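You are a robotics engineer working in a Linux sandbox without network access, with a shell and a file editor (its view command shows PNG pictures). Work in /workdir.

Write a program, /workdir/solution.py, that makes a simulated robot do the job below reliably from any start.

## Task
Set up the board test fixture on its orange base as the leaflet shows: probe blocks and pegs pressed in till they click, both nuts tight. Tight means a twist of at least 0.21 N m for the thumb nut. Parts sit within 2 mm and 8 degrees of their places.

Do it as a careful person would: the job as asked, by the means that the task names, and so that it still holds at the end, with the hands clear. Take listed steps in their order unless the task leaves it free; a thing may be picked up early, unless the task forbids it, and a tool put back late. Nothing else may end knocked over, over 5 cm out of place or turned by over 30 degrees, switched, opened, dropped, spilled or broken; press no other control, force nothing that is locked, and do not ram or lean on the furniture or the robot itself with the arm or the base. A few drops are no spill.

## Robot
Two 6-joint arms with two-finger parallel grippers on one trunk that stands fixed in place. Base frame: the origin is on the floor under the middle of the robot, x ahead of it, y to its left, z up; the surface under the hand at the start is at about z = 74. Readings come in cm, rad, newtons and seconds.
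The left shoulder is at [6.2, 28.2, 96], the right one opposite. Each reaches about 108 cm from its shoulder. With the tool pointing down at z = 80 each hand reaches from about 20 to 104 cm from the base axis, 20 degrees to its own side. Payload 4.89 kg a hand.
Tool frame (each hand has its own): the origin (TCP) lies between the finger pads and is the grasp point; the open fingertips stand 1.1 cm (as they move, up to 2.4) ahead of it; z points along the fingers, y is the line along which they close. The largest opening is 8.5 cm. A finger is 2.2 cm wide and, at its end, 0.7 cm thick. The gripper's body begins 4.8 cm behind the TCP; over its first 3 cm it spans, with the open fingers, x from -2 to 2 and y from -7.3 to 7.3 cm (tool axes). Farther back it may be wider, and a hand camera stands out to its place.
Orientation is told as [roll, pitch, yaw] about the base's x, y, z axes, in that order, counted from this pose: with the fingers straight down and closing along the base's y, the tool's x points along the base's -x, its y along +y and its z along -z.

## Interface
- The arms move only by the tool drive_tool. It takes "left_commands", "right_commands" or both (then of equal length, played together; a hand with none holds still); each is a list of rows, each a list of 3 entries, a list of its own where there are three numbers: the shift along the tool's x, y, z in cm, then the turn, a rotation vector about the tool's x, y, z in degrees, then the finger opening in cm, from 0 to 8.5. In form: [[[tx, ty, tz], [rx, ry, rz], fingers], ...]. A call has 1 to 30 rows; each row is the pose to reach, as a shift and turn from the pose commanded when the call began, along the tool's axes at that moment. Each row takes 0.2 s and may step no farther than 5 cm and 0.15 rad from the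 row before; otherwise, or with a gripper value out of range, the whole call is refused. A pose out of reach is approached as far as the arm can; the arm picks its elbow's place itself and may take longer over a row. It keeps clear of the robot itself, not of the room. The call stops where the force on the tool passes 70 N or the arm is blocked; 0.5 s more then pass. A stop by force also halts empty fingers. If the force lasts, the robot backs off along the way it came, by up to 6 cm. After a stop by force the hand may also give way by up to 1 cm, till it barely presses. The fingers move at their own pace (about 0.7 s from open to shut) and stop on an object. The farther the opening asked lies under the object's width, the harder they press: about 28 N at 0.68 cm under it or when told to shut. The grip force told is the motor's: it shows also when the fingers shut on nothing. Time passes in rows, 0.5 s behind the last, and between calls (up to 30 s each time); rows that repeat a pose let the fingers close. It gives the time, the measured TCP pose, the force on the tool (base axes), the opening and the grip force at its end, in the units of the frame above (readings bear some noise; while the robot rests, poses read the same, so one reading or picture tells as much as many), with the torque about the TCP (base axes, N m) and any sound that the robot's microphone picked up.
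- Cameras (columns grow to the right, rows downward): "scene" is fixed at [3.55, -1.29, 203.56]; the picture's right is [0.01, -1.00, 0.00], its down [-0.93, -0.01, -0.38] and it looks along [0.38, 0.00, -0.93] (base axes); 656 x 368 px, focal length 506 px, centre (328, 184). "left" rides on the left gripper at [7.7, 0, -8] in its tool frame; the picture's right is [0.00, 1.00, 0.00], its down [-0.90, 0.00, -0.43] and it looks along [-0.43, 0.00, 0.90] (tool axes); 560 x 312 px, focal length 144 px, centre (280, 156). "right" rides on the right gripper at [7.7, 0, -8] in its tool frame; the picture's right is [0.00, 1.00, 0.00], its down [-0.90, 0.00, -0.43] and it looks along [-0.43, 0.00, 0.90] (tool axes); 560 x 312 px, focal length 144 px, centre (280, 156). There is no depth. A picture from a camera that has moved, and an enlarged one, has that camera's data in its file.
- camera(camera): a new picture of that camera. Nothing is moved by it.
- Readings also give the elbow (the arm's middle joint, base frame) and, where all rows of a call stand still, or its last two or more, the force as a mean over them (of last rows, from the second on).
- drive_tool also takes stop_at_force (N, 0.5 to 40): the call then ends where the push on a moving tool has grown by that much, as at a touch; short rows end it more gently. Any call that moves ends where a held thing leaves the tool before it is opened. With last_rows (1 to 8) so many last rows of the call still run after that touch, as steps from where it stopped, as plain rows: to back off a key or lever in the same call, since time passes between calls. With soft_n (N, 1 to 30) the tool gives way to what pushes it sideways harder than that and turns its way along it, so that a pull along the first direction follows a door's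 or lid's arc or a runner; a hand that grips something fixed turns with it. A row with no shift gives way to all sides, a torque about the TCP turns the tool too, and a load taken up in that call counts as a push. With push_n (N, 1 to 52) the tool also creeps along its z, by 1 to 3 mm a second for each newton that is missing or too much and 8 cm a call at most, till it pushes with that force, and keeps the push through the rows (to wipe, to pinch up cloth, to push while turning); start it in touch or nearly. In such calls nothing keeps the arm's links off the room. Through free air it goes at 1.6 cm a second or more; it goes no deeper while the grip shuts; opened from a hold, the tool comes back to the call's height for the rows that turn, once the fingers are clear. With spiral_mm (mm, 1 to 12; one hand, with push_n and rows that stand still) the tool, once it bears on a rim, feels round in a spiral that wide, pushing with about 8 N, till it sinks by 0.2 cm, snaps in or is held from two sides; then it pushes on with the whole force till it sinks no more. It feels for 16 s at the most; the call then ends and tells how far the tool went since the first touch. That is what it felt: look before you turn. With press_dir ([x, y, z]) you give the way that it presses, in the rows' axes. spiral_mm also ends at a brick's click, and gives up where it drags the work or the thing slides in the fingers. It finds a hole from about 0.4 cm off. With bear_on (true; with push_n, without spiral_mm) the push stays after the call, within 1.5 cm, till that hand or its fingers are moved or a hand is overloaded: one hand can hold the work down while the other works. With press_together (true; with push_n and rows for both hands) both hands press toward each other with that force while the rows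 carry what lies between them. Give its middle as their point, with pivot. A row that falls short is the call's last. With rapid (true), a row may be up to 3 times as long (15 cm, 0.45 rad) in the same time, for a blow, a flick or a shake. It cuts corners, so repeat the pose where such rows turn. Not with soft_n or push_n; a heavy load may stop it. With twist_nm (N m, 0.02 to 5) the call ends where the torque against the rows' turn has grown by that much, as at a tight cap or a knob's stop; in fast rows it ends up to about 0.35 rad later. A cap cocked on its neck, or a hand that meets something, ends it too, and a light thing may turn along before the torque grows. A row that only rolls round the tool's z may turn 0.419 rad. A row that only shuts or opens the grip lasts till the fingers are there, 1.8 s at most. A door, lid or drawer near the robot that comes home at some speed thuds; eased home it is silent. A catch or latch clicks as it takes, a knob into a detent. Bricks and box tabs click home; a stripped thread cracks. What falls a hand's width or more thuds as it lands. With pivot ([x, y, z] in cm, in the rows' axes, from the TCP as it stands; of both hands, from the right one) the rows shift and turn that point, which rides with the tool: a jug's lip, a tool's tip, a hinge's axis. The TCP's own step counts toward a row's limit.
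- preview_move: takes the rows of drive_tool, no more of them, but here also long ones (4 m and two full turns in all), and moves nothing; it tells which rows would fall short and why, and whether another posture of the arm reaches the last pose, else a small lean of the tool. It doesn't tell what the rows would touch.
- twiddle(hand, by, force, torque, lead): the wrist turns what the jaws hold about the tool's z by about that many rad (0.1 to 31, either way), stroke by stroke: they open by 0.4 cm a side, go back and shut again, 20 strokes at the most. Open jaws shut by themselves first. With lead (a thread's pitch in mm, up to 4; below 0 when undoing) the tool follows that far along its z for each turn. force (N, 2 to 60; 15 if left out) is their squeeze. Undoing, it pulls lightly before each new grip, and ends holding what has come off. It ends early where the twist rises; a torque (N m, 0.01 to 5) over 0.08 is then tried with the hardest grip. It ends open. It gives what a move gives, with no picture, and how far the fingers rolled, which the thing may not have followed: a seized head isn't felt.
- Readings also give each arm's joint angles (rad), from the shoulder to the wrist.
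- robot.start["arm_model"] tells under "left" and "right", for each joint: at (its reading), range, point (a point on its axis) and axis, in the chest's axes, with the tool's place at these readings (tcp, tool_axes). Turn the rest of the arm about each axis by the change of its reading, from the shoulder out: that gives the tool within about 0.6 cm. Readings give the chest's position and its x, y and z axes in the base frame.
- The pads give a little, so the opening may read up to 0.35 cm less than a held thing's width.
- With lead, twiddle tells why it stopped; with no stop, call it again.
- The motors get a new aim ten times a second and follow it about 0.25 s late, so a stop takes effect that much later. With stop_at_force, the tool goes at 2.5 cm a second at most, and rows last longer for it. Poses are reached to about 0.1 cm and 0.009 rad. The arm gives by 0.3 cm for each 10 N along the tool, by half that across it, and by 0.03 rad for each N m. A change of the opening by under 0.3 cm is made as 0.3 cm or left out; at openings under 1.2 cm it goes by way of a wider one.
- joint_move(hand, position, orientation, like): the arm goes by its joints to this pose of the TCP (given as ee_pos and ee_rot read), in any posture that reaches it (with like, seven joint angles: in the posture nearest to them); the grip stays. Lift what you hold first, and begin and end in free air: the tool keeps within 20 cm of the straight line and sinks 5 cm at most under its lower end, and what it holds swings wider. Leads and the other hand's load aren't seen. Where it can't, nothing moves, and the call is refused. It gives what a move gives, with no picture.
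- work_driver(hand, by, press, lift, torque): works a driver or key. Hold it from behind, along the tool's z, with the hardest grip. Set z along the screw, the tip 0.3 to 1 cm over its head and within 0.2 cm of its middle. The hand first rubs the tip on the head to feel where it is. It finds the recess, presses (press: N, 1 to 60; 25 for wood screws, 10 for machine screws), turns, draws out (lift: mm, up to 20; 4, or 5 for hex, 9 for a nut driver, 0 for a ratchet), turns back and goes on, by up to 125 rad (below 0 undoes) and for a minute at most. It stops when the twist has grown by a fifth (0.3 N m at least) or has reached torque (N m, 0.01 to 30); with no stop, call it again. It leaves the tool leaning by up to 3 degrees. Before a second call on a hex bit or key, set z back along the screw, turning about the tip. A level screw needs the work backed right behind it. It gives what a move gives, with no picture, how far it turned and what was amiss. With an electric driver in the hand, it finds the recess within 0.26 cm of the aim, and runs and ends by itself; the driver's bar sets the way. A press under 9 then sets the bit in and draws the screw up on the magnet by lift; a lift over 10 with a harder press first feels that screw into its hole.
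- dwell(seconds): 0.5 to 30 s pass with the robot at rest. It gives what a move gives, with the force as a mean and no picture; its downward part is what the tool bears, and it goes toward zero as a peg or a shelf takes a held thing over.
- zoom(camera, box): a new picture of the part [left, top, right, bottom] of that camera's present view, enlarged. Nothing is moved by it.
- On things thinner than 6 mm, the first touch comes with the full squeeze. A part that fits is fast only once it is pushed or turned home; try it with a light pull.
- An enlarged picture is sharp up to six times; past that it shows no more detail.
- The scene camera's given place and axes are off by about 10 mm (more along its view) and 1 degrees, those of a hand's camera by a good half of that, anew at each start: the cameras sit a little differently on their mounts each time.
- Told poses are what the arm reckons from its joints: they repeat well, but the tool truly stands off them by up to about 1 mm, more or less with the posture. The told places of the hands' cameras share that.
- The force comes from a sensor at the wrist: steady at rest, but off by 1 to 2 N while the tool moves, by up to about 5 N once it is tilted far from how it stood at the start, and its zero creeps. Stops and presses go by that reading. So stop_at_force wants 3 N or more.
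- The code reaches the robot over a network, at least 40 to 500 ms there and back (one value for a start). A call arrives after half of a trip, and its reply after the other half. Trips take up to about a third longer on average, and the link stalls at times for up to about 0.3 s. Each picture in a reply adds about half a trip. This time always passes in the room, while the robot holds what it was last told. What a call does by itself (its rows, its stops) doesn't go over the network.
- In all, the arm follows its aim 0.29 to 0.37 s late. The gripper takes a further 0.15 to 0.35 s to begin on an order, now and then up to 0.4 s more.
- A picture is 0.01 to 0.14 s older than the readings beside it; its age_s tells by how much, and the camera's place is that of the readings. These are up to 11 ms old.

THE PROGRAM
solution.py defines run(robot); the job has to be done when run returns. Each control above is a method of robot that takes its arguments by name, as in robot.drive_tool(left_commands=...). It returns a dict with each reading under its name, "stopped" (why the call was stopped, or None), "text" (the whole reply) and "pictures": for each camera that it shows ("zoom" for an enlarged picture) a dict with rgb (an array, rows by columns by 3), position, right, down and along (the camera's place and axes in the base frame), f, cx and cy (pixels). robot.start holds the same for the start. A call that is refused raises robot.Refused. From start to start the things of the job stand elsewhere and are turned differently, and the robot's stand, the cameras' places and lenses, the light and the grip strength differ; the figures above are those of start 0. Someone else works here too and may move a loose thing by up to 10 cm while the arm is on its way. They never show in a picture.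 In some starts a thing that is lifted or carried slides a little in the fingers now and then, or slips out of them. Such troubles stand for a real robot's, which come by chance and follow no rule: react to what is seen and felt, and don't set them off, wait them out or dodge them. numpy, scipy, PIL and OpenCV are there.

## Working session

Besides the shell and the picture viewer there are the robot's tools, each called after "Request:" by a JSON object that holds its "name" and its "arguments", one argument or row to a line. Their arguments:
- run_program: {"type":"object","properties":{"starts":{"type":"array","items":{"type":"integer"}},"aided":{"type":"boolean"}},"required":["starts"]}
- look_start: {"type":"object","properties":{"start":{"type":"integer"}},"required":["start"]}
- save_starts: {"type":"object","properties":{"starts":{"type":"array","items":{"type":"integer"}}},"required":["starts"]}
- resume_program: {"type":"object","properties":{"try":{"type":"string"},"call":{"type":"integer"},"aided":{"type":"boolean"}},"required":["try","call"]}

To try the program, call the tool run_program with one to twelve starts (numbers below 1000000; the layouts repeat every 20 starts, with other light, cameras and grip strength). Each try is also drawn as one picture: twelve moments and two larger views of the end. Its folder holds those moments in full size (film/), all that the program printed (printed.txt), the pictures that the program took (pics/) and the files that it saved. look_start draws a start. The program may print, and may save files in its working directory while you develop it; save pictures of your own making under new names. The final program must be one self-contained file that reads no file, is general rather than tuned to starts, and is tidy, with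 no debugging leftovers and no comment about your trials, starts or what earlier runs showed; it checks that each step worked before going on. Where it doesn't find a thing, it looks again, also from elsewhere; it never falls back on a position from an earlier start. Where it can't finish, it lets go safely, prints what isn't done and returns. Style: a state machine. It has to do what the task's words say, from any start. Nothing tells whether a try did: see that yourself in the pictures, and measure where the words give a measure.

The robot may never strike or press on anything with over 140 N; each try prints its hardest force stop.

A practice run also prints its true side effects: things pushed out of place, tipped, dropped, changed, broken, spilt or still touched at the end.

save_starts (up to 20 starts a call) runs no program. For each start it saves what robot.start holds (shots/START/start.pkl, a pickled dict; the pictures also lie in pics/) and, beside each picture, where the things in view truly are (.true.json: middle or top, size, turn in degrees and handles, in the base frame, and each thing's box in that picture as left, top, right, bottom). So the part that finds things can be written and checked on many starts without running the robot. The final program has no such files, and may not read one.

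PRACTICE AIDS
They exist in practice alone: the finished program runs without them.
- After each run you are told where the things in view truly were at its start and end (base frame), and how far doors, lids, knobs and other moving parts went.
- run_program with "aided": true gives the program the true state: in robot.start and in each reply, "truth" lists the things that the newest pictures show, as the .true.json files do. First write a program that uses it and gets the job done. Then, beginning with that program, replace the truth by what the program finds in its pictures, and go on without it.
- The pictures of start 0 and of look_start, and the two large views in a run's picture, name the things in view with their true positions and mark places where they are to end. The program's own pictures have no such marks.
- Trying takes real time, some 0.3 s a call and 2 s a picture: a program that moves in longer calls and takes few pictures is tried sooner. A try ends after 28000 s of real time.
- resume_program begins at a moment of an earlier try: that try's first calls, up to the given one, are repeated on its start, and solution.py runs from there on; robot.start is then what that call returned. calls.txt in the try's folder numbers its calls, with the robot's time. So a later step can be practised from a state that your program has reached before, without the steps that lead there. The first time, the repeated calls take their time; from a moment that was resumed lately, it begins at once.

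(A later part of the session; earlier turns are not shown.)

Request:
{"name": "run_program", "arguments": {
  "starts": [160,161,162,163,164,167,168,169,170,172,175,178],
  "aided": true
}}

```text
start 160: the program ran to its end; ended at 1228 s after 640 calls; force stops 0; side effects: none; picture: runs/033_start160/film.png
truly, at the start (base frame, cm): fixture base middle [63.7, -2.0, 79.6], turned -90.0 degrees; support post middle [53.8, 20.5, 79.0], turned -90.0 degrees; support post middle [58.4, 20.5, 79.0], turned -90.0 degrees; support post middle [63.0, 20.5, 79.0], turned -90.0 degrees; support post middle [67.6, 20.5, 79.0], turned -90.0 degrees; main board middle [69.5, -24.6, 76.4], turned 158.0 degrees; pressure bridge middle [44.9, -2.3, 76.3], turned -87.0 degrees; spacer sleeve middle [77.4, -6.2, 76.6], turned -59.0 degrees; spacer sleeve middle [43.4, -24.1, 76.6], turned 101.0 degrees; blue probe block middle [53.8, 16.0, 78.7], turned -90.0 degrees; red probe block middle [58.4, 16.0, 78.7], turned -90.0 degrees; green probe block middle [63.0, 16.0, 78.7], turned -90.0 degrees; yellow probe block middle [67.6, 16.0, 78.7], turned -90.0 degrees; pressure peg middle [53.5, 9.5, 74.6], turned 61.0 degrees; pressure peg middle [47.1, 16.4, 74.6], turned 114.0 degrees; pressure peg middle [75.2, 20.0, 74.6], turned -150.0 degrees
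truly, at the end (base frame, cm): fixture base middle [63.8, -2.0, 79.6], turned -90.0 degrees; support post middle [65.9, -8.0, 78.2], turned -44.0 degrees; support post middle [65.8, 4.0, 78.2], turned -89.0 degrees; support post middle [61.6, 4.0, 78.2], turned -67.0 degrees; support post middle [61.7, -8.0, 78.2], turned -100.0 degrees; main board middle [63.8, -2.0, 80.3], turned -89.0 degrees; pressure bridge middle [49.0, -1.7, 76.6], turned -84.0 degrees; spacer sleeve middle [63.7, 7.2, 79.8], turned -53.0 degrees; spacer sleeve middle [63.8, -11.2, 79.8], turned 95.0 degrees; blue probe block middle [64.6, -3.1, 77.9], turned -88.0 degrees; red probe block middle [64.6, 1.3, 77.9], turned -89.0 degrees; green probe block middle [63.0, -5.3, 77.9], turned 90.0 degrees; yellow probe block middle [62.9, -0.9, 77.9], turned -89.0 degrees; pressure peg middle [53.5, 9.5, 74.6], turned 61.0 degrees; pressure peg middle [47.1, 16.4, 74.6], turned 114.0 degrees; pressure peg middle [75.2, 20.0, 74.6], turned -150.0 degrees
Not done: the bridge at [0. 0.] on the base.
Not done: the nut at [-9.2  0. ] on the base.
Not done: the nut at [9.2 0. ] on the base.
Not done: the peg at [-4.  -1.6] on the base.
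Not done: the peg at [-4.   1.6] on the base.
Not done: the peg at [ 4.  -1.6] on the base.
Not done: the peg at [4.  1.6] on the base.

start 161: the program ran to its end; ended at 1466 s after 837 calls; force stops 0; side effects: none; picture: runs/033_start161/film.png
truly, at the start (base frame, cm): fixture base middle [68.7, 3.0, 79.6], turned -90.0 degrees; support post middle [57.9, 25.7, 79.0], turned -88.0 degrees; support post middle [62.5, 25.9, 79.0], turned -88.0 degrees; support post middle [67.1, 26.0, 79.0], turned -88.0 degrees; support post middle [71.7, 26.2, 79.0], turned -88.0 degrees; main board middle [54.9, -31.4, 74.7], turned -177.0 degrees; pressure bridge middle [54.7, 2.0, 76.3], turned -91.0 degrees; spacer sleeve middle [79.9, -4.7, 76.6], turned 9.0 degrees; spacer sleeve middle [47.4, -8.4, 76.6], turned -162.0 degrees; blue probe block middle [58.1, 21.2, 78.7], turned -88.0 degrees; red probe block middle [62.7, 21.4, 78.7], turned -88.0 degrees; green probe block middle [67.3, 21.5, 78.7], turned -88.0 degrees; yellow probe block middle [71.9, 21.7, 78.7], turned -88.0 degrees; pressure peg middle [56.1, 15.4, 74.6], turned -172.0 degrees; pressure peg middle [65.8, 16.5, 74.6], turned -21.0 degrees; pressure peg middle [79.2, 11.3, 74.6], turned -115.0 degrees
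truly, at the end (base frame, cm): fixture base middle [68.6, 3.0, 79.6], turned -89.0 degrees; support post middle [70.7, 9.1, 78.2], turned -74.0 degrees; support post middle [66.5, 9.0, 78.2], turned -64.0 degrees; support post middle [70.8, -2.9, 78.2], turned -89.0 degrees; support post middle [66.6, -3.0, 78.2], turned -89.0 degrees; main board middle [68.7, 3.1, 80.3], turned -90.0 degrees; pressure bridge middle [68.6, 3.1, 82.9], turned -89.0 degrees; spacer sleeve middle [68.7, -6.1, 79.8], turned 8.0 degrees; spacer sleeve middle [68.5, 12.3, 79.8], turned -168.0 degrees; blue probe block middle [69.4, 2.0, 77.9], turned -90.0 degrees; red probe block middle [69.4, 6.4, 77.9], turned -90.0 degrees; green probe block middle [67.8, -0.3, 77.9], turned -90.0 degrees; yellow probe block middle [67.8, 4.1, 77.9], turned -90.0 degrees; pressure peg middle [70.3, -0.9, 82.3], turned 168.0 degrees; pressure peg middle [70.2, 7.1, 82.3], turned 60.0 degrees; pressure peg middle [67.0, 7.1, 82.3], turned -112.0 degrees

start 162: the program ran to its end; ended at 1512 s after 753 calls; force stops 0; side effects: none; picture: runs/033_start162/film.png
truly, at the start (base frame, cm): fixture base middle [60.5, -4.0, 79.6], turned 174.0 degrees; support post middle [47.1, 14.0, 79.0], turned -96.0 degrees; support post middle [51.6, 13.5, 79.0], turned -96.0 degrees; support post middle [56.2, 13.0, 79.0], turned -96.0 degrees; support post middle [60.8, 12.5, 79.0], turned -96.0 degrees; main board middle [70.7, -27.0, 76.0], turned 84.0 degrees; pressure bridge middle [44.2, -7.0, 76.3], turned -92.0 degrees; spacer sleeve middle [49.3, -24.3, 77.4], turned 44.0 degrees; spacer sleeve middle [42.2, -40.4, 76.6], turned 37.0 degrees; blue probe block middle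 [46.6, 9.5, 78.7], turned -96.0 degrees; red probe block middle [51.2, 9.0, 78.7], turned -96.0 degrees; green probe block middle [55.7, 8.5, 78.7], turned -96.0 degrees; yellow probe block middle [60.3, 8.0, 78.7], turned -96.0 degrees; pressure peg middle [72.2, 7.1, 74.6], turned -43.0 degrees; pressure peg middle [36.2, 4.5, 74.6], turned -60.0 degrees; pressure peg middle [68.3, 27.2, 74.6], turned 35.0 degrees
truly, at the end (base frame, cm): fixture base middle [60.5, -4.0, 79.6], turned 174.0 degrees; support post middle [66.7, -2.5, 78.2], turned -95.0 degrees; support post middle [54.3, -5.5, 78.2], turned -75.0 degrees; support post middle [54.7, -1.3, 78.2], turned -95.0 degrees; support post middle [66.3, -6.6, 78.2], turned -74.0 degrees; main board middle [60.5, -4.0, 80.3], turned 175.0 degrees; pressure bridge middle [60.5, -4.0, 82.9], turned -6.0 degrees; spacer sleeve middle [69.7, -4.8, 79.8], turned 45.0 degrees; spacer sleeve middle [51.3, -3.1, 79.8], turned 38.0 degrees; blue probe block middle [59.3, -4.7, 77.9], turned 174.0 degrees; red probe block middle [63.7, -5.1, 77.9], turned 174.0 degrees; green probe block middle [57.3, -2.9, 77.9], turned 175.0 degrees; yellow probe block middle [61.9, 3.5, 75.7], turned -144.0 degrees; pressure peg middle [64.7, -2.8, 82.3], turned -43.0 degrees; pressure peg middle [56.7, -2.0, 82.3], turned -17.0 degrees; pressure peg middle [64.4, -6.0, 82.3], turned 88.0 degrees

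start 163: the program ran to its end; ended at 973 s after 508 calls; force stops 0; side effects: none; picture: runs/033_start163/film.png
truly, at the start (base frame, cm): fixture base middle [62.1, -6.2, 79.6], turned 178.0 degrees; support post middle [43.7, 22.0, 79.0], turned -100.0 degrees; support post middle [48.3, 21.2, 79.0], turned -100.0 degrees; support post middle [52.8, 20.4, 79.0], turned -100.0 degrees; support post middle [57.3, 19.6, 79.0], turned -100.0 degrees; main board middle [65.0, -33.9, 75.8], turned 145.0 degrees; pressure bridge middle [44.7, -3.7, 76.3], turned -95.0 degrees; spacer sleeve middle [44.0, -28.2, 77.4], turned 13.0 degrees; spacer sleeve middle [38.4, -2.6, 76.6], turned -179.0 degrees; blue probe block middle [42.9, 17.6, 78.7], turned -100.0 degrees; red probe block middle [47.5, 16.8, 78.7], turned -100.0 degrees; green probe block middle [52.0, 16.0, 78.7], turned -100.0 degrees; yellow probe block middle [56.5, 15.1, 78.7], turned -100.0 degrees; pressure peg middle [63.6, 35.6, 74.6], turned 168.0 degrees; pressure peg middle [56.3, 4.3, 74.6], turned 121.0 degrees; pressure peg middle [37.0, 5.5, 74.6], turned -155.0 degrees
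truly, at the end (base frame, cm): fixture base middle [62.1, -6.2, 79.6], turned 178.0 degrees; support post middle [68.2, -4.3, 78.2], turned -123.0 degrees; support post middle [68.0, -8.5, 78.2], turned -107.0 degrees; support post middle [65.3, 1.9, 74.6], turned -171.0 degrees; support post middle [56.2, -3.9, 78.2], turned -81.0 degrees; main board middle [65.0, -33.9, 75.8], turned 145.0 degrees; pressure bridge middle [44.7, -3.7, 76.3], turned -95.0 degrees; spacer sleeve middle [44.0, -28.2, 77.4], turned 13.0 degrees; spacer sleeve middle [38.4, -2.6, 76.6], turned -179.0 degrees; blue probe block middle [61.0, -7.0, 77.9], turned 178.0 degrees; red probe block middle [65.3, -7.1, 77.9], turned 178.0 degrees; green probe block middle [61.0, -4.6, 78.4], turned 56.0 degrees; yellow probe block middle [63.2, -5.4, 77.9], turned 178.0 degrees; pressure peg middle [63.6, 35.6, 74.6], turned 168.0 degrees; pressure peg middle [56.3, 4.3, 74.6], turned 121.0 degrees; pressure peg middle [37.0, 5.5, 74.6], turned -155.0 degrees
Not done: the post at [6.  2.1] on the base.
Not done: the board at [0. 0.] on the base.
Not done: the sleeve at [-9.2  0. ] on the base.
Not done: the sleeve at [9.2 0. ] on the base.
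Not done: the bridge at [0. 0.] on the base.
Not done: the nut at [-9.2  0. ] on the base.
Not done: the nut at [9.2 0. ] on the base.
Not done: the peg at [-4.  -1.6] on the base.
Not done: the peg at [-4.   1.6] on the base.
Not done: the peg at [ 4.  -1.6] on the base.
Not done: the peg at [4.  1.6] on the base.

start 164: the program ran to its end; ended at 1606 s after 797 calls; force stops 0; side effects: none; picture: runs/033_start164/film.png
truly, at the start (base frame, cm): fixture base middle [68.7, -2.0, 79.6], turned -90.0 degrees; support post middle [65.5, 22.2, 79.0], turned -106.0 degrees; support post middle [69.9, 21.0, 79.0], turned -106.0 degrees; support post middle [74.3, 19.7, 79.0], turned -106.0 degrees; support post middle [78.7, 18.4, 79.0], turned -106.0 degrees; main board middle [74.0, -22.9, 76.5], turned 166.0 degrees; pressure bridge middle [53.5, -0.9, 76.3], turned -96.0 degrees; spacer sleeve middle [49.1, -25.5, 74.9], turned -89.0 degrees; spacer sleeve middle [46.2, -23.4, 76.6], turned 12.0 degrees; blue probe block middle [64.2, 17.9, 78.7], turned -106.0 degrees; red probe block middle [68.7, 16.6, 78.7], turned -106.0 degrees; green probe block middle [73.1, 15.4, 78.7], turned -106.0 degrees; yellow probe block middle [77.5, 14.1, 78.7], turned -106.0 degrees; pressure peg middle [46.2, -5.5, 74.6], turned -113.0 degrees; pressure peg middle [52.4, 27.6, 74.6], turned 34.0 degrees; pressure peg middle [79.0, -2.5, 74.6], turned 37.0 degrees
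truly, at the end (base frame, cm): fixture base middle [68.7, -2.0, 79.6], turned -90.0 degrees; support post middle [66.6, -8.0, 78.2], turned -45.0 degrees; support post middle [70.8, 4.0, 78.2], turned -105.0 degrees; support post middle [66.6, 4.0, 78.2], turned -113.0 degrees; support post middle [70.8, -8.0, 78.2], turned -127.0 degrees; main board middle [68.8, -2.1, 80.3], turned -90.0 degrees; pressure bridge middle [68.7, -2.1, 82.9], turned -90.0 degrees; spacer sleeve middle [68.7, -11.2, 79.8], turned -150.0 degrees; spacer sleeve middle [68.7, 7.2, 79.8], turned 14.0 degrees; blue probe block middle [69.5, -3.1, 77.9], turned -90.0 degrees; red probe block middle [70.5, 12.6, 75.7], turned -107.0 degrees; green probe block middle [67.9, -5.3, 77.9], turned -90.0 degrees; yellow probe block middle [67.9, -0.9, 77.9], turned -90.0 degrees; pressure peg middle [70.3, -6.1, 82.3], turned 146.0 degrees; pressure peg middle [67.1, 1.9, 82.4], turned 50.0 degrees; pressure peg middle [67.1, -6.1, 82.3], turned 79.0 degrees

start 167: the program ran to its end; ended at 1656 s after 894 calls; force stops 0; side effects: none; picture: runs/033_start167/film.png
truly, at the start (base frame, cm): fixture base middle [53.7, 3.0, 79.6], turned -90.0 degrees; support post middle [43.8, 25.5, 79.0], turned -90.0 degrees; support post middle [48.4, 25.5, 79.0], turned -90.0 degrees; support post middle [53.0, 25.5, 79.0], turned -90.0 degrees; support post middle [57.6, 25.5, 79.0], turned -90.0 degrees; main board middle [60.6, -14.4, 76.2], turned -3.0 degrees; pressure bridge middle [36.2, 5.3, 76.3], turned -110.0 degrees; spacer sleeve middle [64.2, 2.5, 76.6], turned 9.0 degrees; spacer sleeve middle [44.1, -10.2, 76.6], turned -46.0 degrees; blue probe block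 middle [43.8, 21.0, 78.7], turned -90.0 degrees; red probe block middle [48.4, 21.0, 78.7], turned -90.0 degrees; green probe block middle [53.0, 21.0, 78.7], turned -90.0 degrees; yellow probe block middle [57.6, 21.0, 78.7], turned -90.0 degrees; pressure peg middle [54.3, 16.8, 74.6], turned 171.0 degrees; pressure peg middle [34.4, 35.4, 74.6], turned -3.0 degrees; pressure peg middle [45.8, 15.4, 74.6], turned 86.0 degrees
truly, at the end (base frame, cm): fixture base middle [53.6, 3.0, 79.6], turned -90.0 degrees; support post middle [51.5, 9.0, 78.2], turned -135.0 degrees; support post middle [55.7, 9.0, 78.2], turned -105.0 degrees; support post middle [55.7, -3.0, 78.2], turned -169.0 degrees; support post middle [51.5, -3.0, 78.2], turned -119.0 degrees; main board middle [53.6, 3.0, 80.4], turned -90.0 degrees; pressure bridge middle [53.6, 3.1, 82.9], turned -90.0 degrees; spacer sleeve middle [53.7, -6.2, 79.8], turned 50.0 degrees; spacer sleeve middle [53.6, 12.2, 79.8], turned -52.0 degrees; blue probe block middle [54.5, 1.9, 77.9], turned -90.0 degrees; red probe block middle [54.4, 6.3, 77.9], turned -90.0 degrees; green probe block middle [52.8, -0.3, 78.0], turned -90.0 degrees; yellow probe block middle [52.8, 4.1, 77.9], turned -90.0 degrees; pressure peg middle [54.3, 16.8, 74.6], turned 171.0 degrees; pressure peg middle [55.2, 7.1, 82.3], turned -11.0 degrees; pressure peg middle [52.0, -0.9, 82.3], turned 64.0 degrees

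start 168: the program ran to its end; ended at 1186 s after 552 calls; force stops 0; side effects: none; picture: runs/033_start168/film.png
truly, at the start (base frame, cm): fixture base middle [71.3, 2.6, 79.6], turned -180.0 degrees; support post middle [62.8, 23.7, 79.0], turned -90.0 degrees; support post middle [67.4, 23.7, 79.0], turned -90.0 degrees; support post middle [72.0, 23.6, 79.0], turned -90.0 degrees; support post middle [76.6, 23.6, 79.0], turned -90.0 degrees; main board middle [73.5, -22.5, 76.5], turned -53.0 degrees; pressure bridge middle [53.5, 2.8, 76.3], turned -87.0 degrees; spacer sleeve middle [52.8, -28.9, 77.4], turned 57.0 degrees; spacer sleeve middle [75.7, -7.0, 76.6], turned 62.0 degrees; blue probe block middle [62.8, 19.2, 78.7], turned -90.0 degrees; red probe block middle [67.4, 19.2, 78.7], turned -90.0 degrees; green probe block middle [72.0, 19.1, 78.7], turned -90.0 degrees; yellow probe block middle [76.6, 19.1, 78.7], turned -90.0 degrees; pressure peg middle [62.0, 12.0, 74.6], turned 165.0 degrees; pressure peg middle [74.7, 12.5, 74.6], turned 4.0 degrees; pressure peg middle [71.1, -5.9, 74.6], turned 49.0 degrees
truly, at the end (base frame, cm): fixture base middle [71.3, 2.6, 79.6], turned -180.0 degrees; support post middle [65.3, 4.6, 78.2], turned -87.0 degrees; support post middle [77.3, 4.7, 78.2], turned 114.0 degrees; support post middle [65.3, 0.4, 78.2], turned -90.0 degrees; support post middle [77.3, 0.5, 78.2], turned -68.0 degrees; main board middle [71.3, 2.6, 80.3], turned -180.0 degrees; pressure bridge middle [53.5, 2.8, 76.3], turned -87.0 degrees; spacer sleeve middle [80.5, 2.7, 79.8], turned 60.0 degrees; spacer sleeve middle [74.6, -1.6, 78.1], turned 112.0 degrees; blue probe block middle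 [70.2, 1.8, 77.9], turned -180.0 degrees; red probe block middle [74.6, 1.8, 77.9], turned -180.0 degrees; green probe block middle [68.0, 3.4, 77.9], turned 180.0 degrees; yellow probe block middle [72.4, 3.4, 77.9], turned -180.0 degrees; pressure peg middle [62.0, 12.0, 74.6], turned 165.0 degrees; pressure peg middle [74.7, 12.5, 74.6], turned 4.0 degrees; pressure peg middle [71.2, -5.9, 74.6], turned 22.0 degrees
Not done: the sleeve at [9.2 0. ] on the base.
Not done: the bridge at [0. 0.] on the base.
Not done: the nut at [-9.2  0. ] on the base.
Not done: the nut at [9.2 0. ] on the base.
Not done: the peg at [-4.  -1.6] on the base.
Not done: the peg at [-4.   1.6] on the base.
Not done: the peg at [ 4.  -1.6] on the base.
Not done: the peg at [4.  1.6] on the base.

start 169: the program ran to its end; ended at 1388 s after 810 calls; force stops 0; side effects: none; picture: runs/033_start169/film.png
truly, at the start (base frame, cm): fixture base middle [53.7, 3.0, 79.6], turned -90.0 degrees; support post middle [39.1, 23.2, 79.0], turned -89.0 degrees; support post middle [43.7, 23.3, 79.0], turned -89.0 degrees; support post middle [48.3, 23.4, 79.0], turned -89.0 degrees; support post middle [52.9, 23.4, 79.0], turned -89.0 degrees; main board middle [60.8, -18.8, 76.5], turned 46.0 degrees; pressure bridge middle [38.1, 3.5, 76.3], turned -90.0 degrees; spacer sleeve middle [44.6, -8.8, 76.6], turned -137.0 degrees; spacer sleeve middle [49.2, -29.1, 76.6], turned 110.0 degrees; blue probe block middle [39.1, 18.7, 78.7], turned -89.0 degrees; red probe block middle [43.7, 18.8, 78.7], turned -89.0 degrees; green probe block middle [48.3, 18.9, 78.7], turned -89.0 degrees; yellow probe block middle [52.9, 18.9, 78.7], turned -89.0 degrees; pressure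 peg middle [66.4, 7.1, 74.6], turned -154.0 degrees; pressure peg middle [53.4, 40.0, 74.6], turned -8.0 degrees; pressure peg middle [66.0, 27.5, 74.6], turned 125.0 degrees
truly, at the end (base frame, cm): fixture base middle [53.7, 3.0, 79.6], turned -90.0 degrees; support post middle [51.6, -3.0, 78.2], turned 0.0 degrees; support post middle [51.6, 9.0, 78.2], turned 30.0 degrees; support post middle [55.8, 9.0, 78.2], turned -99.0 degrees; support post middle [55.8, -3.0, 78.2], turned 100.0 degrees; main board middle [53.7, 3.0, 80.3], turned -90.0 degrees; pressure bridge middle [53.7, 2.9, 82.9], turned -90.0 degrees; spacer sleeve middle [53.7, 12.2, 79.8], turned -110.0 degrees; spacer sleeve middle [53.7, -6.2, 79.8], turned 58.0 degrees; blue probe block middle [54.5, 1.9, 77.9], turned -90.0 degrees; red probe block middle [54.5, 6.3, 77.9], turned -90.0 degrees; green probe block middle [52.9, -0.3, 77.9], turned -90.0 degrees; yellow probe block middle [52.9, 4.1, 77.9], turned -90.0 degrees; pressure peg middle [55.3, 7.0, 82.3], turned -86.0 degrees; pressure peg middle [52.1, -1.1, 82.3], turned -93.0 degrees; pressure peg middle [52.1, 6.9, 82.3], turned 114.0 degrees

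start 170: the program ran to its end; ended at 1023 s after 528 calls; force stops 0; side effects: none; picture: runs/033_start170/film.png
truly, at the start (base frame, cm): fixture base middle [54.5, 5.3, 79.6], turned 81.0 degrees; support post middle [38.9, 29.8, 79.0], turned -102.0 degrees; support post middle [43.4, 28.8, 79.0], turned -102.0 degrees; support post middle [47.9, 27.9, 79.0], turned -102.0 degrees; support post middle [52.4, 26.9, 79.0], turned -102.0 degrees; main board middle [61.8, -22.2, 76.3], turned -71.0 degrees; pressure bridge middle [39.2, 3.0, 76.3], turned -92.0 degrees; spacer sleeve middle [65.8, 4.1, 76.6], turned 38.0 degrees; spacer sleeve middle [42.6, -11.2, 76.6], turned -164.0 degrees; blue probe block middle [38.0, 25.4, 78.7], turned -102.0 degrees; red probe block middle [42.5, 24.4, 78.7], turned -102.0 degrees; green probe block middle [47.0, 23.5, 78.7], turned -102.0 degrees; yellow probe block middle [51.5, 22.5, 78.7], turned -102.0 degrees; pressure peg middle [44.6, 3.9, 74.6], turned 54.0 degrees; pressure peg middle [31.9, -3.3, 74.6], turned -132.0 degrees; pressure peg middle [32.6, 10.8, 74.6], turned 97.0 degrees
truly, at the end (base frame, cm): fixture base middle [54.5, 5.3, 79.6], turned 81.0 degrees; support post middle [53.4, 11.6, 78.2], turned -99.0 degrees; support post middle [57.5, 10.9, 78.2], turned -99.0 degrees; support post middle [51.5, -0.3, 78.2], turned -113.0 degrees; support post middle [55.7, -0.9, 78.2], turned -99.0 degrees; main board middle [54.5, 5.3, 80.3], turned 81.0 degrees; pressure bridge middle [46.0, 6.8, 74.5], turned -99.0 degrees; spacer sleeve middle [53.1, -3.8, 79.8], turned 37.0 degrees; spacer sleeve middle [56.0, 14.4, 79.8], turned -160.0 degrees; blue probe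 block middle [53.8, 6.5, 77.9], turned -99.0 degrees; red probe block middle [53.2, 2.2, 77.9], turned -99.0 degrees; green probe block middle [55.8, 8.5, 77.9], turned -99.0 degrees; yellow probe block middle [55.1, 4.1, 77.9], turned -99.0 degrees; pressure peg middle [39.8, 8.2, 74.9], turned 97.0 degrees; pressure peg middle [31.9, -3.3, 74.6], turned -132.0 degrees; pressure peg middle [32.6, 10.8, 74.6], turned 97.0 degrees
Not done: the bridge at [0. 0.] on the base.
Not done: the nut at [-9.2  0. ] on the base.
Not done: the nut at [9.2 0. ] on the base.
Not done: the peg at [-4.  -1.6] on the base.
Not done: the peg at [-4.   1.6] on the base.
Not done: the peg at [ 4.  -1.6] on the base.
Not done: the peg at [4.  1.6] on the base.

start 172: the program ran to its end; ended at 891 s after 451 calls; force stops 0; side effects: none; picture: runs/033_start172/film.png
truly, at the start (base frame, cm): fixture base middle [50.8, 2.7, 79.6], turned -87.0 degrees; support post middle [42.3, 23.0, 79.0], turned -92.0 degrees; support post middle [46.9, 22.8, 79.0], turned -92.0 degrees; support post middle [51.5, 22.7, 79.0], turned -92.0 degrees; support post middle [56.1, 22.5, 79.0], turned -92.0 degrees; main board middle [60.0, -20.6, 76.0], turned -175.0 degrees; pressure bridge middle [39.2, 3.0, 76.3], turned -92.0 degrees; spacer sleeve middle [34.5, -16.0, 76.6], turned -3.0 degrees; spacer sleeve middle [32.2, -24.5, 76.6], turned -164.0 degrees; blue probe block middle [42.1, 18.5, 78.7], turned -92.0 degrees; red probe block middle [46.7, 18.3, 78.7], turned -92.0 degrees; green probe block middle [51.3, 18.2, 78.7], turned -92.0 degrees; yellow probe block middle [55.9, 18.0, 78.7], turned -92.0 degrees; pressure peg middle [43.9, 35.1, 74.6],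 turned 163.0 degrees; pressure peg middle [31.5, 1.9, 74.6], turned -148.0 degrees; pressure peg middle [75.3, 23.7, 74.6], turned 138.0 degrees
truly, at the end (base frame, cm): fixture base middle [50.8, 2.7, 79.6], turned -87.0 degrees; support post middle [48.4, 8.6, 78.2], turned -132.0 degrees; support post middle [52.6, 8.8, 78.2], turned 134.0 degrees; support post middle [54.1, 14.6, 74.7], turned 91.0 degrees; support post middle [49.0, -3.4, 78.2], turned -118.0 degrees; main board middle [60.0, -20.6, 76.0], turned -175.0 degrees; pressure bridge middle [39.2, 3.0, 76.3], turned -92.0 degrees; spacer sleeve middle [34.5, -16.0, 76.6], turned -3.0 degrees; spacer sleeve middle [32.2, -24.5, 76.6], turned -164.0 degrees; blue probe block middle [51.6, 1.6, 77.9], turned -87.0 degrees; red probe block middle [51.4, 6.0, 77.9], turned -87.0 degrees; green probe block middle [50.1, -0.6, 77.9], turned -87.0 degrees; yellow probe block middle [49.9, 3.8, 77.9], turned -87.0 degrees; pressure peg middle [43.9, 35.1, 74.6], turned 163.0 degrees; pressure peg middle [31.5, 1.9, 74.6], turned -148.0 degrees; pressure peg middle [75.3, 23.7, 74.6], turned 138.0 degrees
Not done: the post at [6.  2.1] on the base.
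Not done: the board at [0. 0.] on the base.
Not done: the sleeve at [-9.2  0. ] on the base.
Not done: the sleeve at [9.2 0. ] on the base.
Not done: the bridge at [0. 0.] on the base.
Not done: the nut at [-9.2  0. ] on the base.
Not done: the nut at [9.2 0. ] on the base.
Not done: the peg at [-4.  -1.6] on the base.
Not done: the peg at [-4.   1.6] on the base.
Not done: the peg at [ 4.  -1.6] on the base.
Not done: the peg at [4.  1.6] on the base.

start 175: the program ran to its end; ended at 2090 s after 885 calls; force stops 0; side effects: none; picture: runs/033_start175/film.png
truly, at the start (base frame, cm): fixture base middle [66.1, 1.5, 79.6], turned -147.0 degrees; support post middle [52.4, 26.4, 79.0], turned -88.0 degrees; support post middle [57.0, 26.5, 79.0], turned -88.0 degrees; support post middle [61.5, 26.7, 79.0], turned -88.0 degrees; support post middle [66.1, 26.8, 79.0], turned -88.0 degrees; main board middle [72.4, -23.9, 76.2], turned 173.0 degrees; pressure bridge middle [49.2, 3.0, 76.3], turned -92.0 degrees; spacer sleeve middle [72.1, 17.9, 76.6], turned -126.0 degrees; spacer sleeve middle [44.1, -16.6, 76.6], turned 5.0 degrees; blue probe block middle [52.5, 21.9, 78.7], turned -88.0 degrees; red probe block middle [57.1, 22.0, 78.7], turned -88.0 degrees; green probe block middle [61.7, 22.2, 78.7], turned -88.0 degrees; yellow probe block middle [66.3, 22.3, 78.7], turned -88.0 degrees; pressure peg middle [40.9, 3.3, 74.5], turned 150.0 degrees; pressure peg middle [75.6, 39.8, 74.6], turned 119.0 degrees; pressure peg middle [42.6, 12.4, 74.6], turned -43.0 degrees
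truly, at the end (base frame, cm): fixture base middle [66.1, 1.5, 79.6], turned -147.0 degrees; support post middle [70.0, 6.5, 78.2], turned 123.0 degrees; support post middle [59.9, 0.0, 78.2], turned -89.0 degrees; support post middle [62.2, -3.5, 78.2], turned -128.0 degrees; support post middle [72.3, 3.0, 78.2], turned -103.0 degrees; main board middle [66.1, 1.6, 80.3], turned -147.0 degrees; pressure bridge middle [55.0, 7.0, 74.8], turned -131.0 degrees; spacer sleeve middle [58.3, -3.5, 79.8], turned -74.0 degrees; spacer sleeve middle [73.8, 6.5, 79.8], turned 14.0 degrees; blue probe block middle [65.6, 0.3, 77.9], turned 33.0 degrees; red probe block middle [69.3, 2.6, 77.9], turned -147.0 degrees; green probe block middle [62.9, 0.4, 77.9], turned -147.0 degrees; yellow probe block middle [66.6, 2.8, 77.9], turned -147.0 degrees; pressure peg middle [40.9, 3.3, 74.5], turned 150.0 degrees; pressure peg middle [75.6, 39.8, 74.6], turned 119.0 degrees; pressure peg middle [42.6, 12.4, 74.6], turned -43.0 degrees
Not done: the bridge at [0. 0.] on the base.
Not done: the nut at [-9.2  0. ] on the base.
Not done: the nut at [9.2 0. ] on the base.
Not done: the peg at [-4.  -1.6] on the base.
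Not done: the peg at [-4.   1.6] on the base.
Not done: the peg at [ 4.  -1.6] on the base.
Not done: the peg at [4.  1.6] on the base.

start 178: the program ran to its end; ended at 1083 s after 582 calls; force stops 0; side effects: none; picture: runs/033_start178/film.png
truly, at the start (base frame, cm): fixture base middle [68.7, -2.0, 79.6], turned -90.0 degrees; support post middle [55.4, 19.1, 79.0], turned -86.0 degrees; support post middle [59.9, 19.4, 79.0], turned -86.0 degrees; support post middle [64.5, 19.7, 79.0], turned -86.0 degrees; support post middle [69.1, 20.0, 79.0], turned -86.0 degrees; main board middle [77.1, -36.8, 74.7], turned 10.0 degrees; pressure bridge middle [55.1, -1.0, 76.3], turned -97.0 degrees; spacer sleeve middle [45.9, -4.1, 76.6], turned 89.0 degrees; spacer sleeve middle [51.7, -34.3, 76.6], turned 104.0 degrees; blue probe block middle [55.6, 14.6, 78.7], turned -86.0 degrees; red probe block middle [60.2, 14.9, 78.7], turned -86.0 degrees; green probe block middle [64.8, 15.2, 78.7], turned -86.0 degrees; yellow probe block middle [69.4, 15.5, 78.7], turned -86.0 degrees; pressure peg middle [67.5, 32.5, 74.6], turned 59.0 degrees; pressure peg middle [76.1, 34.2, 74.6], turned -86.0 degrees; pressure peg middle [79.9, 4.3, 74.6], turned -31.0 degrees
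truly, at the end (base frame, cm): fixture base middle [68.7, -2.0, 79.6], turned -90.0 degrees; support post middle [66.6, 4.0, 78.2], turned -150.0 degrees; support post middle [70.8, 4.0, 78.2], turned -90.0 degrees; support post middle [68.9, 10.0, 76.0], turned 99.0 degrees; support post middle [66.6, -8.0, 78.2], turned 146.0 degrees; main board middle [77.1, -36.8, 74.7], turned 10.0 degrees; pressure bridge middle [55.1, -1.0, 76.3], turned -97.0 degrees; spacer sleeve middle [45.9, -4.1, 76.6], turned 89.0 degrees; spacer sleeve middle [51.7, -34.3, 76.6], turned 104.0 degrees; blue probe block middle [69.5, -3.1, 77.9], turned -90.0 degrees; red probe block middle [69.5, 1.3, 77.9], turned 90.0 degrees; green probe block middle [67.9, -5.3, 77.9], turned -90.0 degrees; yellow probe block middle [67.9, -0.9, 77.9], turned -90.0 degrees; pressure peg middle [67.5, 32.5, 74.6], turned 59.0 degrees; pressure peg middle [76.1, 34.2, 74.6], turned -86.0 degrees; pressure peg middle [79.9, 4.3, 74.6], turned -31.0 degrees
Not done: the post at [6.  2.1] on the base.
Not done: the board at [0. 0.] on the base.
Not done: the sleeve at [-9.2  0. ] on the base.
Not done: the sleeve at [9.2 0. ] on the base.
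Not done: the bridge at [0. 0.] on the base.
Not done: the nut at [-9.2  0. ] on the base.
Not done: the nut at [9.2 0. ] on the base.
Not done: the peg at [-4.  -1.6] on the base.
Not done: the peg at [-4.   1.6] on the base.
Not done: the peg at [ 4.  -1.6] on the base.
Not done: the peg at [4.  1.6] on the base.
```

```bash
cd /workdir; rm hook.py; cat drops.sh; bash drops.sh 033 2>&1 | cut -c1-230 | head -150
```

```text
for d in runs/$1_*; do echo "##### $d"; grep -E '^(!!|\$\$|END|Traceback)|Error' $d/log.txt | grep -v "dropped on purpose" | sed 's/; looking again.//; s/ *the commanded pose is now the measured one//; s/the held thing left the tool/LEFT/' | cut -c1-130 | uniq -c | sed 's/^ *1 //; s/^ *//' | head -${2:-40}; done
##### runs/033_start160
$$ DROP green block near [62.99 -5.31 81.79]
!! The green block isn't in its place; looking for it.
$$ DROP post near [61.63  3.87 82.3 ]
$$ DROP post near [61.54 -8.22 82.34]
$$ DROP board near [73.42 -6.29 92.32]
!! The board isn't in its place; looking for it.
$$ DROP bridge near [48.72 -1.3  92.42]
!! pick: the fingers missed the bridge
6 !! The bridge is not where it was seen
END left 7 clock 1228.0
##### runs/033_start161
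$$ DROP red block near [69.44  6.42 81.66]
!! The red block isn't in its place; looking for it.
$$ DROP yellow block near [67.84  4.23 88.71]
!! The yellow block isn't in its place; looking for it.
$$ DROP post near [66.5   9.09 82.36]
!! The nut is not where it was seen
$$ DROP nut near [68.47 12.4  88.71]
!! The nut isn't in its place; looking for it.
6 !! No nut is within reach
$$ GAVE UP nut
$$ DROP peg near [60.18 31.19 92.41]
END left 0 clock 1466.1
##### runs/033_start162
$$ DROP yellow block near [62.22  2.66 92.46]
5 !! No yellow block is within reach
$$ GAVE UP yellow block
$$ DROP post near [60.97  8.82 92.41]
$$ DROP post near [66.25 -6.58 82.35]
$$ DROP post near [54.37 -5.52 82.4 ]
$$ DROP board near [ 64.97 -19.85  92.33]
$$ DROP peg near [59.05 -9.02 92.33]
$$ DROP peg near [56.59 -3.14 92.45]
!! The peg isn't in its place; looking for it.
END left 0 clock 1511.8
##### runs/033_start163
$$ DROP red block near [51.94 11.86 92.38]
$$ DROP green block near [58.83 -5.23 85.19]
!! The green block isn't in its place; looking for it.
4 !! No green block is within reach
$$ GAVE UP green block
!! carry: the left arm was stopped: stopped in row 6 (left hand): LEFT;
$$ DROP post near [58.59 15.42 92.42]
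$$ DROP post near [64.07 -1.25 92.4 ]
!! No post is within reach
!! The post is not where it was seen
!! pick: the fingers missed the post
!! No post is within reach
!! The post is not where it was seen
!! No post is within reach
!! The post is not where it was seen
END left 11 clock 973.0
##### runs/033_start164
$$ DROP red block near [65.11  3.99 92.39]
5 !! No red block is within reach
$$ GAVE UP red block
$$ DROP post near [66.81  4.02 82.35]
$$ DROP post near [77.91 14.73 92.4 ]
$$ DROP bridge near [53.49 -0.9  92.32]
$$ DROP nut near [59.6  -6.18 92.31]
!! The nut is not where it was seen
!! The peg isn't in its place; looking for it.
END left 0 clock 1606.1
##### runs/033_start167
$$ DROP yellow block near [58.67  1.16 92.45]
!! carry: the left arm was stopped: stopped in row 8 (left hand): LEFT;
$$ DROP blue block near [48.69  1.21 92.43]
$$ DROP post near [58.98  2.54 92.38]
$$ DROP post near [58.08 13.33 92.39]
!! No board is within reach
!! The peg is not where it was seen
$$ DROP bridge near [53.67  3.18 88.18]
$$ DROP nut near [53.67 12.26 92.37]
!! The nut isn't in its place; looking for it.
$$ DROP nut near [ 59.09 -15.08  92.43]
!! No peg is within reach
!! The peg is not where it was seen
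!! No peg is within reach
!! The peg is not where it was seen
!! No peg is within reach
!! The peg is not where it was seen
$$ GAVE UP peg
END left 0 clock 1655.8
##### runs/033_start168
$$ DROP post near [77.35  4.87 82.4 ]
$$ DROP post near [72.55 15.67 92.39]
$$ DROP sleeve near [68.3  -1.55 92.28]
!! No sleeve is within reach
!! pick: the fingers met something on their way to the sleeve
8 !! No sleeve is within reach
END left 8 clock 1186.1
##### runs/033_start169
$$ DROP red block near [45.01 14.41 92.38]
$$ DROP post near [51.62  9.08 92.42]
!! The post isn't in its place; looking for it.
$$ DROP post near [42.96 15.92 92.38]
$$ DROP post near [61.31 -0.38 92.43]
$$ DROP sleeve near [48.42  2.69 92.29]
$$ DROP nut near [36.79 -9.03 92.35]
$$ DROP peg near [53.84 27.61 92.4 ]
$$ DROP peg near [56.28 -1.97 92.45]
!! The peg isn't in its place; looking for it.
END left 0 clock 1388.2
##### runs/033_start170
$$ DROP red block near [53.2   2.13 81.65]
!! The red block isn't in its place; looking for it.
!! carry: the yellow block is no longer in the fingers
2 !! The yellow block isn't home yet.
$$ DROP board near [54.32  5.28 84.23]
!! The board isn't home yet.
$$ DROP bridge near [54.38  5.35 88.16]
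!! The bridge isn't in its place; looking for it.
3 !! No bridge is within reach
!! pick: the fingers met something on their way to the peg
2 !! No bridge is within reach
END left 7 clock 1023.1
##### runs/033_start172
$$ DROP yellow block near [55.76 13.63 92.42]
$$ DROP post near [54.64  8.8  92.41]
$$ DROP post near [52.62  8.75 89.15]
!! The post isn't in its place; looking for it.
!! No post is within reach
!! The post is not where it was seen
!! No post is within reach
!! The post is not where it was seen
!! No post is within reach
!! The post is not where it was seen
!! No post is within reach
!! The post is not where it was seen
!! No post is within reach
!! The post is not where it was seen
END left 11 clock 891.0
##### runs/033_start175
$$ DROP yellow block near [62.23  7.02 92.41]
$$ DROP blue block near [54.66 17.61 92.49]
$$ DROP post near [62.33 18.58 92.41]
!! No post is within reach
!! The post is not where it was seen
!! No post is within reach
2 !! The post is not where it was seen
$$ DROP sleeve near [70.62 14.05 92.39]
$$ DROP sleeve near [70.4  -1.76 92.41]
$$ DROP bridge near [58.19  9.17 92.35]
7 !! pick: the fingers met something on their way to the bridge
END left 7 clock 2089.7
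##### runs/033_start178
$$ DROP red block near [69.41  1.16 81.73]
!! The red block isn't in its place; looking for it.
!! carry: the right arm was stopped: stopped in row 7 (right hand): LEFT;
```

```bash
cd /workdir; bash drops.sh 033 2>&1 | cut -c1-230 | tail -12; for d in runs/0[23][0-9]_*; do awk -v d=$d '/^== /{s=$0} /^\$\$ DROP/{drop=1} /^!! .*(left the tool|no longer in the fingers)/{print d, s}' $d/log.txt 2>/dev/null; done | cut -c1-100; cat story.sh
```

```text
$$ DROP blue block near [63.76 -0.17 92.43]
$$ DROP post near [70.67  4.72 92.41]
$$ DROP post near [70.73  3.97 85.75]
!! The post isn't in its place; looking for it.
!! No post is within reach
!! The post is not where it was seen
!! No post is within reach
2 !! The post is not where it was seen
!! No post is within reach
!! The post is not where it was seen
!! No post is within reach
END left 11 clock 1082.7
runs/020_start3 == carry [nut 13] t=781 cpu=31 call=338
runs/022_start25 == seat [peg 15] t=1083 cpu=50 call=443
runs/022_start25 == seat [peg 15] t=1158 cpu=61 call=497
runs/022_start25 == seat [peg 15] t=1270 cpu=73 call=560
runs/022_start39 == carry [red block 0] t=107 cpu=21 call=57
runs/023_start44 == carry [post 6] t=918 cpu=145 call=470
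runs/023_start49 == carry [post 6] t=476 cpu=53 call=267
runs/023_start55 == carry [peg 16] t=1228 cpu=162 call=798
runs/024_start67 == carry [sleeve 9] t=484 cpu=99 call=255
runs/024_start79 == carry [blue block 2] t=210 cpu=32 call=102
runs/024_start79 == carry [blue block 2] t=305 cpu=72 call=141
runs/026_start75 == survey [bridge 17] t=537 cpu=1 call=293
runs/028_start82 == carry [bridge 11] t=464 cpu=39 call=281
runs/028_start93 == carry [post 4] t=253 cpu=25 call=134
runs/029_start106 == carry [blue block 2] t=162 cpu=26 call=100
runs/030_start123 == carry [post 7] t=899 cpu=244 call=440
runs/030_start128 == carry [post 5] t=651 cpu=231 call=332
runs/033_start163 == carry [post 4] t=533 cpu=287 call=280
runs/033_start167 == carry [yellow block 1] t=217 cpu=77 call=119
runs/033_start170 == carry [yellow block 1] t=269 cpu=73 call=140
runs/033_start178 == carry [red block 0] t=187 cpu=63 call=104
# story.sh RUN_START from_call to_call : decisions only
awk -v a=$2 -v b=$3 '/^ +#[0-9]+ /{n=substr($1,2)+0} n>=a && n<=b' runs/0${1%_*}_start${1#*_}/log.txt | grep -E "^(!!|\\$\\$|    (plan|refit|misfit)|        ${4:-post})|spiral|stopped|drive_tool 1  .* g=[1-9]" | grep -v "on purpose" | sed 's/the left tool went since the first touch//; s/the right tool went since the first touch//; s/ tilt 90.0//; s/ Mz=[-0-9.]*//; s/{[^}]*}//; s/  */ /g' | cut -c1-150 | uniq
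```

```bash
cd /workdir; grep -nE "^(==|!!|\\$\\$|    (plan|refit))|        peg" runs/033_start167/log.txt | awk '/board 8/{p=1} p' | cut -c1-190 | head -60; echo ...;  grep -nE "^(==|!!|\\$\\$|    (plan|refit))|        peg" runs/033_start167/log.txt | tail -42 | cut -c1-190
```

```text
785:== choose [board 8] t=865 cpu=318 call=470
786:    plan: False
787:!! No board is within reach; looking again.
788:== examine [board 8] t=865 cpu=318 call=470
792:    refit: True board [ 60.48 -14.07  75.67] yaw -2.8 tilt 20.9 score 0.65
793:    plan: True right board at [ 60.5  -14.26  76.18] tilt 0 w 1.8 open 3.0 cost 0.07 final True [53.71  3.04 79.8 ]
794:== locate [board 8] t=875 cpu=319 call=473
797:    refit: True board [ 60.48 -14.07  75.67] yaw -2.8 tilt 20.9 score 0.66
798:    plan: True right board at [ 60.5  -14.27  76.18] tilt 0 w 1.8 open 3.0 cost 0.06 final True [53.71  3.04 79.8 ]
801:    refit: True board [ 60.48 -14.07  75.74] yaw -2.6 tilt 21.3 score 0.81
802:== pick [board 8] t=879 cpu=319 call=477
809:== carry [board 8] t=888 cpu=319 call=483
814:== seat [board 8] t=895 cpu=319 call=486
820:== check [board 8] t=903 cpu=320 call=491
823:== choose [sleeve 9] t=903 cpu=320 call=492
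824:    plan: True right peg at [54.36 17.1  74.56] tilt 223 w 5.05 open 7.2 cost 1.19 final False [65.93 24.01 74.87]
825:== locate [sleeve 9] t=903 cpu=322 call=492
829:    refit: False peg [56.84 17.11 74.87] yaw -179.7 tilt 83.0 score 0.45
832:    refit: False peg [56.84 17.11 74.87] yaw -179.7 tilt 83.0 score 0.45
833:!! The peg is not where it was seen; looking again.
834:== survey [sleeve 9] t=913 cpu=325 call=497
862:        peg [31.91 35.61 74.87] yaw -3.1 tilt 83.0 0.76
864:        peg [66.14  9.81 74.87] yaw 106.1 tilt 83.0 0.72
865:        peg [45.65 13.   74.87] yaw 85.8 tilt 83.0 0.71
866:        peg [56.23 10.19 78.07] yaw -177.0 tilt 83.0 0.36
867:== choose [sleeve 9] t=935 cpu=403 call=516
868:    plan: False
869:    plan: True right sleeve at [ 44.03 -10.14  76.6 ] tilt 0 w 1.8 open 3.0 cost 0.12 final True [53.64 12.23 82.4 ]
870:== locate [sleeve 9] t=935 cpu=407 call=516
874:    refit: True sleeve [ 44.03 -10.13  79.2 ] yaw -8.5 tilt 0.0 score 0.74
875:    plan: True right sleeve at [ 44.03 -10.13  76.6 ] tilt 0 w 1.8 open 3.0 cost 0.06 final True [53.64 12.23 82.4 ]
878:    refit: True sleeve [ 44.02 -10.12  79.2 ] yaw -8.5 tilt 0.0 score 0.71
879:== pick [sleeve 9] t=972 cpu=408 call=521
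885:== carry [sleeve 9] t=980 cpu=408 call=526
890:== seat [sleeve 9] t=985 cpu=408 call=529
898:== check [sleeve 9] t=1003 cpu=408 call=536
904:== choose [sleeve 10] t=1005 cpu=408 call=539
905:    plan: False
906:    plan: True right sleeve at [64.19  2.58 76.6 ] tilt 0 w 1.8 open 3.0 cost 0.15 final True [53.64 -6.11 82.4 ]
907:== locate [sleeve 10] t=1005 cpu=411 call=539
910:    refit: True sleeve [64.18  2.57 79.2 ] yaw -11.4 tilt 0.0 score 0.69
911:    plan: True right sleeve at [64.18  2.57 76.6 ] tilt 0 w 1.8 open 3.0 cost 0.06 final True [53.64 -6.11 82.4 ]
914:    refit: True sleeve [64.16  2.58 79.2 ] yaw -11.4 tilt 0.0 score 0.71
915:== pick [sleeve 10] t=1012 cpu=412 call=543
921:== carry [sleeve 10] t=1020 cpu=412 call=548
926:== seat [sleeve 10] t=1025 cpu=412 call=551
934:== check [sleeve 10] t=1044 cpu=412 call=558
937:== choose [bridge 11] t=1044 cpu=412 call=559
938:    plan: False
939:    plan: True right bridge at [36.23  5.33 76.3 ] tilt 0 w 5.2 open 7.4 cost 0.13 final True [53.63  3.09 83.4 ]
940:== locate [bridge 11] t=1044 cpu=413 call=559
943:    refit: True bridge [36.22  5.28 76.8 ] yaw 69.4 tilt 0.0 score 0.64
944:    plan: True right bridge at [36.22  5.28 76.3 ] tilt 0 w 5.2 open 7.4 cost 0.06 final True [53.63  3.09 83.4 ]
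947:    refit: True bridge [36.18  5.29 76.8 ] yaw 69.8 tilt 0.0 score 0.63
948:== pick [bridge 11] t=1049 cpu=413 call=563
954:== carry [bridge 11] t=1058 cpu=413 call=568
959:$$ DROP bridge near [53.67  3.18 88.18]
961:!! carry: dropped on purpose
962:== recover [bridge 11] t=1064 cpu=413 call=572
966:== check [bridge 11] t=1069 cpu=413 call=575
...
1308:== pick [peg 16] t=1451 cpu=550 call=793
1314:== carry [peg 16] t=1459 cpu=550 call=798
1316:== seat [peg 16] t=1461 cpu=550 call=799
1324:== choose [peg 16] t=1470 cpu=550 call=806
1325:    plan: True right peg at [40.73 -5.01 74.56] tilt 45 w 1.4 open 2.6 cost 0.75 final True [52.03 -0.87 84.8 ]
1326:== locate [peg 16] t=1470 cpu=551 call=806
1330:    refit: True peg [40.82 -7.58 74.87] yaw 90.0 tilt 83.0 score 0.72
1331:    plan: True right peg at [40.79 -5.1  74.56] tilt 45 w 1.4 open 2.6 cost 0.40 final True [52.03 -0.87 84.8 ]
1334:    refit: True peg [40.77 -7.62 74.96] yaw 90.0 tilt 82.9 score 0.74
1335:== pick [peg 16] t=1483 cpu=552 call=811
1343:== carry [peg 16] t=1492 cpu=552 call=818
1348:== seat [peg 16] t=1498 cpu=552 call=821
1355:== press [peg 16] t=1509 cpu=552 call=827
1360:== check [peg 16] t=1517 cpu=552 call=831
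1364:== choose [peg 17] t=1519 cpu=552 call=833
1365:    plan: False
1366:!! No peg is within reach; looking again.
1367:== examine [peg 17] t=1519 cpu=553 call=833
1371:    refit: False peg [51.77 -1.43 80.67] yaw 90.6 tilt 83.0 score 0.37
1374:    refit: False peg [51.77 -1.43 80.67] yaw 90.6 tilt 83.0 score 0.37
1375:!! The peg is not where it was seen; looking again.
1376:== survey [peg 17] t=1529 cpu=556 call=838
1400:        peg [51.49  8.54 78.07] yaw -85.9 tilt 83.0 0.33
1401:== choose [peg 17] t=1550 cpu=604 call=857
1402:    plan: False
1403:!! No peg is within reach; looking again.
1404:== examine [peg 17] t=1550 cpu=605 call=857
1408:    refit: False peg [51.49  8.54 78.07] yaw -85.9 tilt 83.0 score 0.33
1411:    refit: False peg [51.49  8.54 78.07] yaw -85.9 tilt 83.0 score 0.33
1412:!! The peg is not where it was seen; looking again.
1413:== survey [peg 17] t=1588 cpu=607 call=862
1443:        peg [52.   18.5  74.87] yaw -2.3 tilt 83.0 0.35
1444:== choose [peg 17] t=1612 cpu=653 call=887
1445:    plan: False
1446:!! No peg is within reach; looking again.
1447:== examine [peg 17] t=1612 cpu=654 call=887
1451:    refit: False peg [52.   18.5  74.87] yaw -2.3 tilt 83.0 score 0.35
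1454:    refit: False peg [52.   18.5  74.87] yaw -2.3 tilt 83.0 score 0.35
1455:!! The peg is not where it was seen; looking again.
1456:$$ GAVE UP peg
1457:== choose [ 18] t=1650 cpu=656 call=892
1458:== finish [ 18] t=1650 cpu=656 call=892
```

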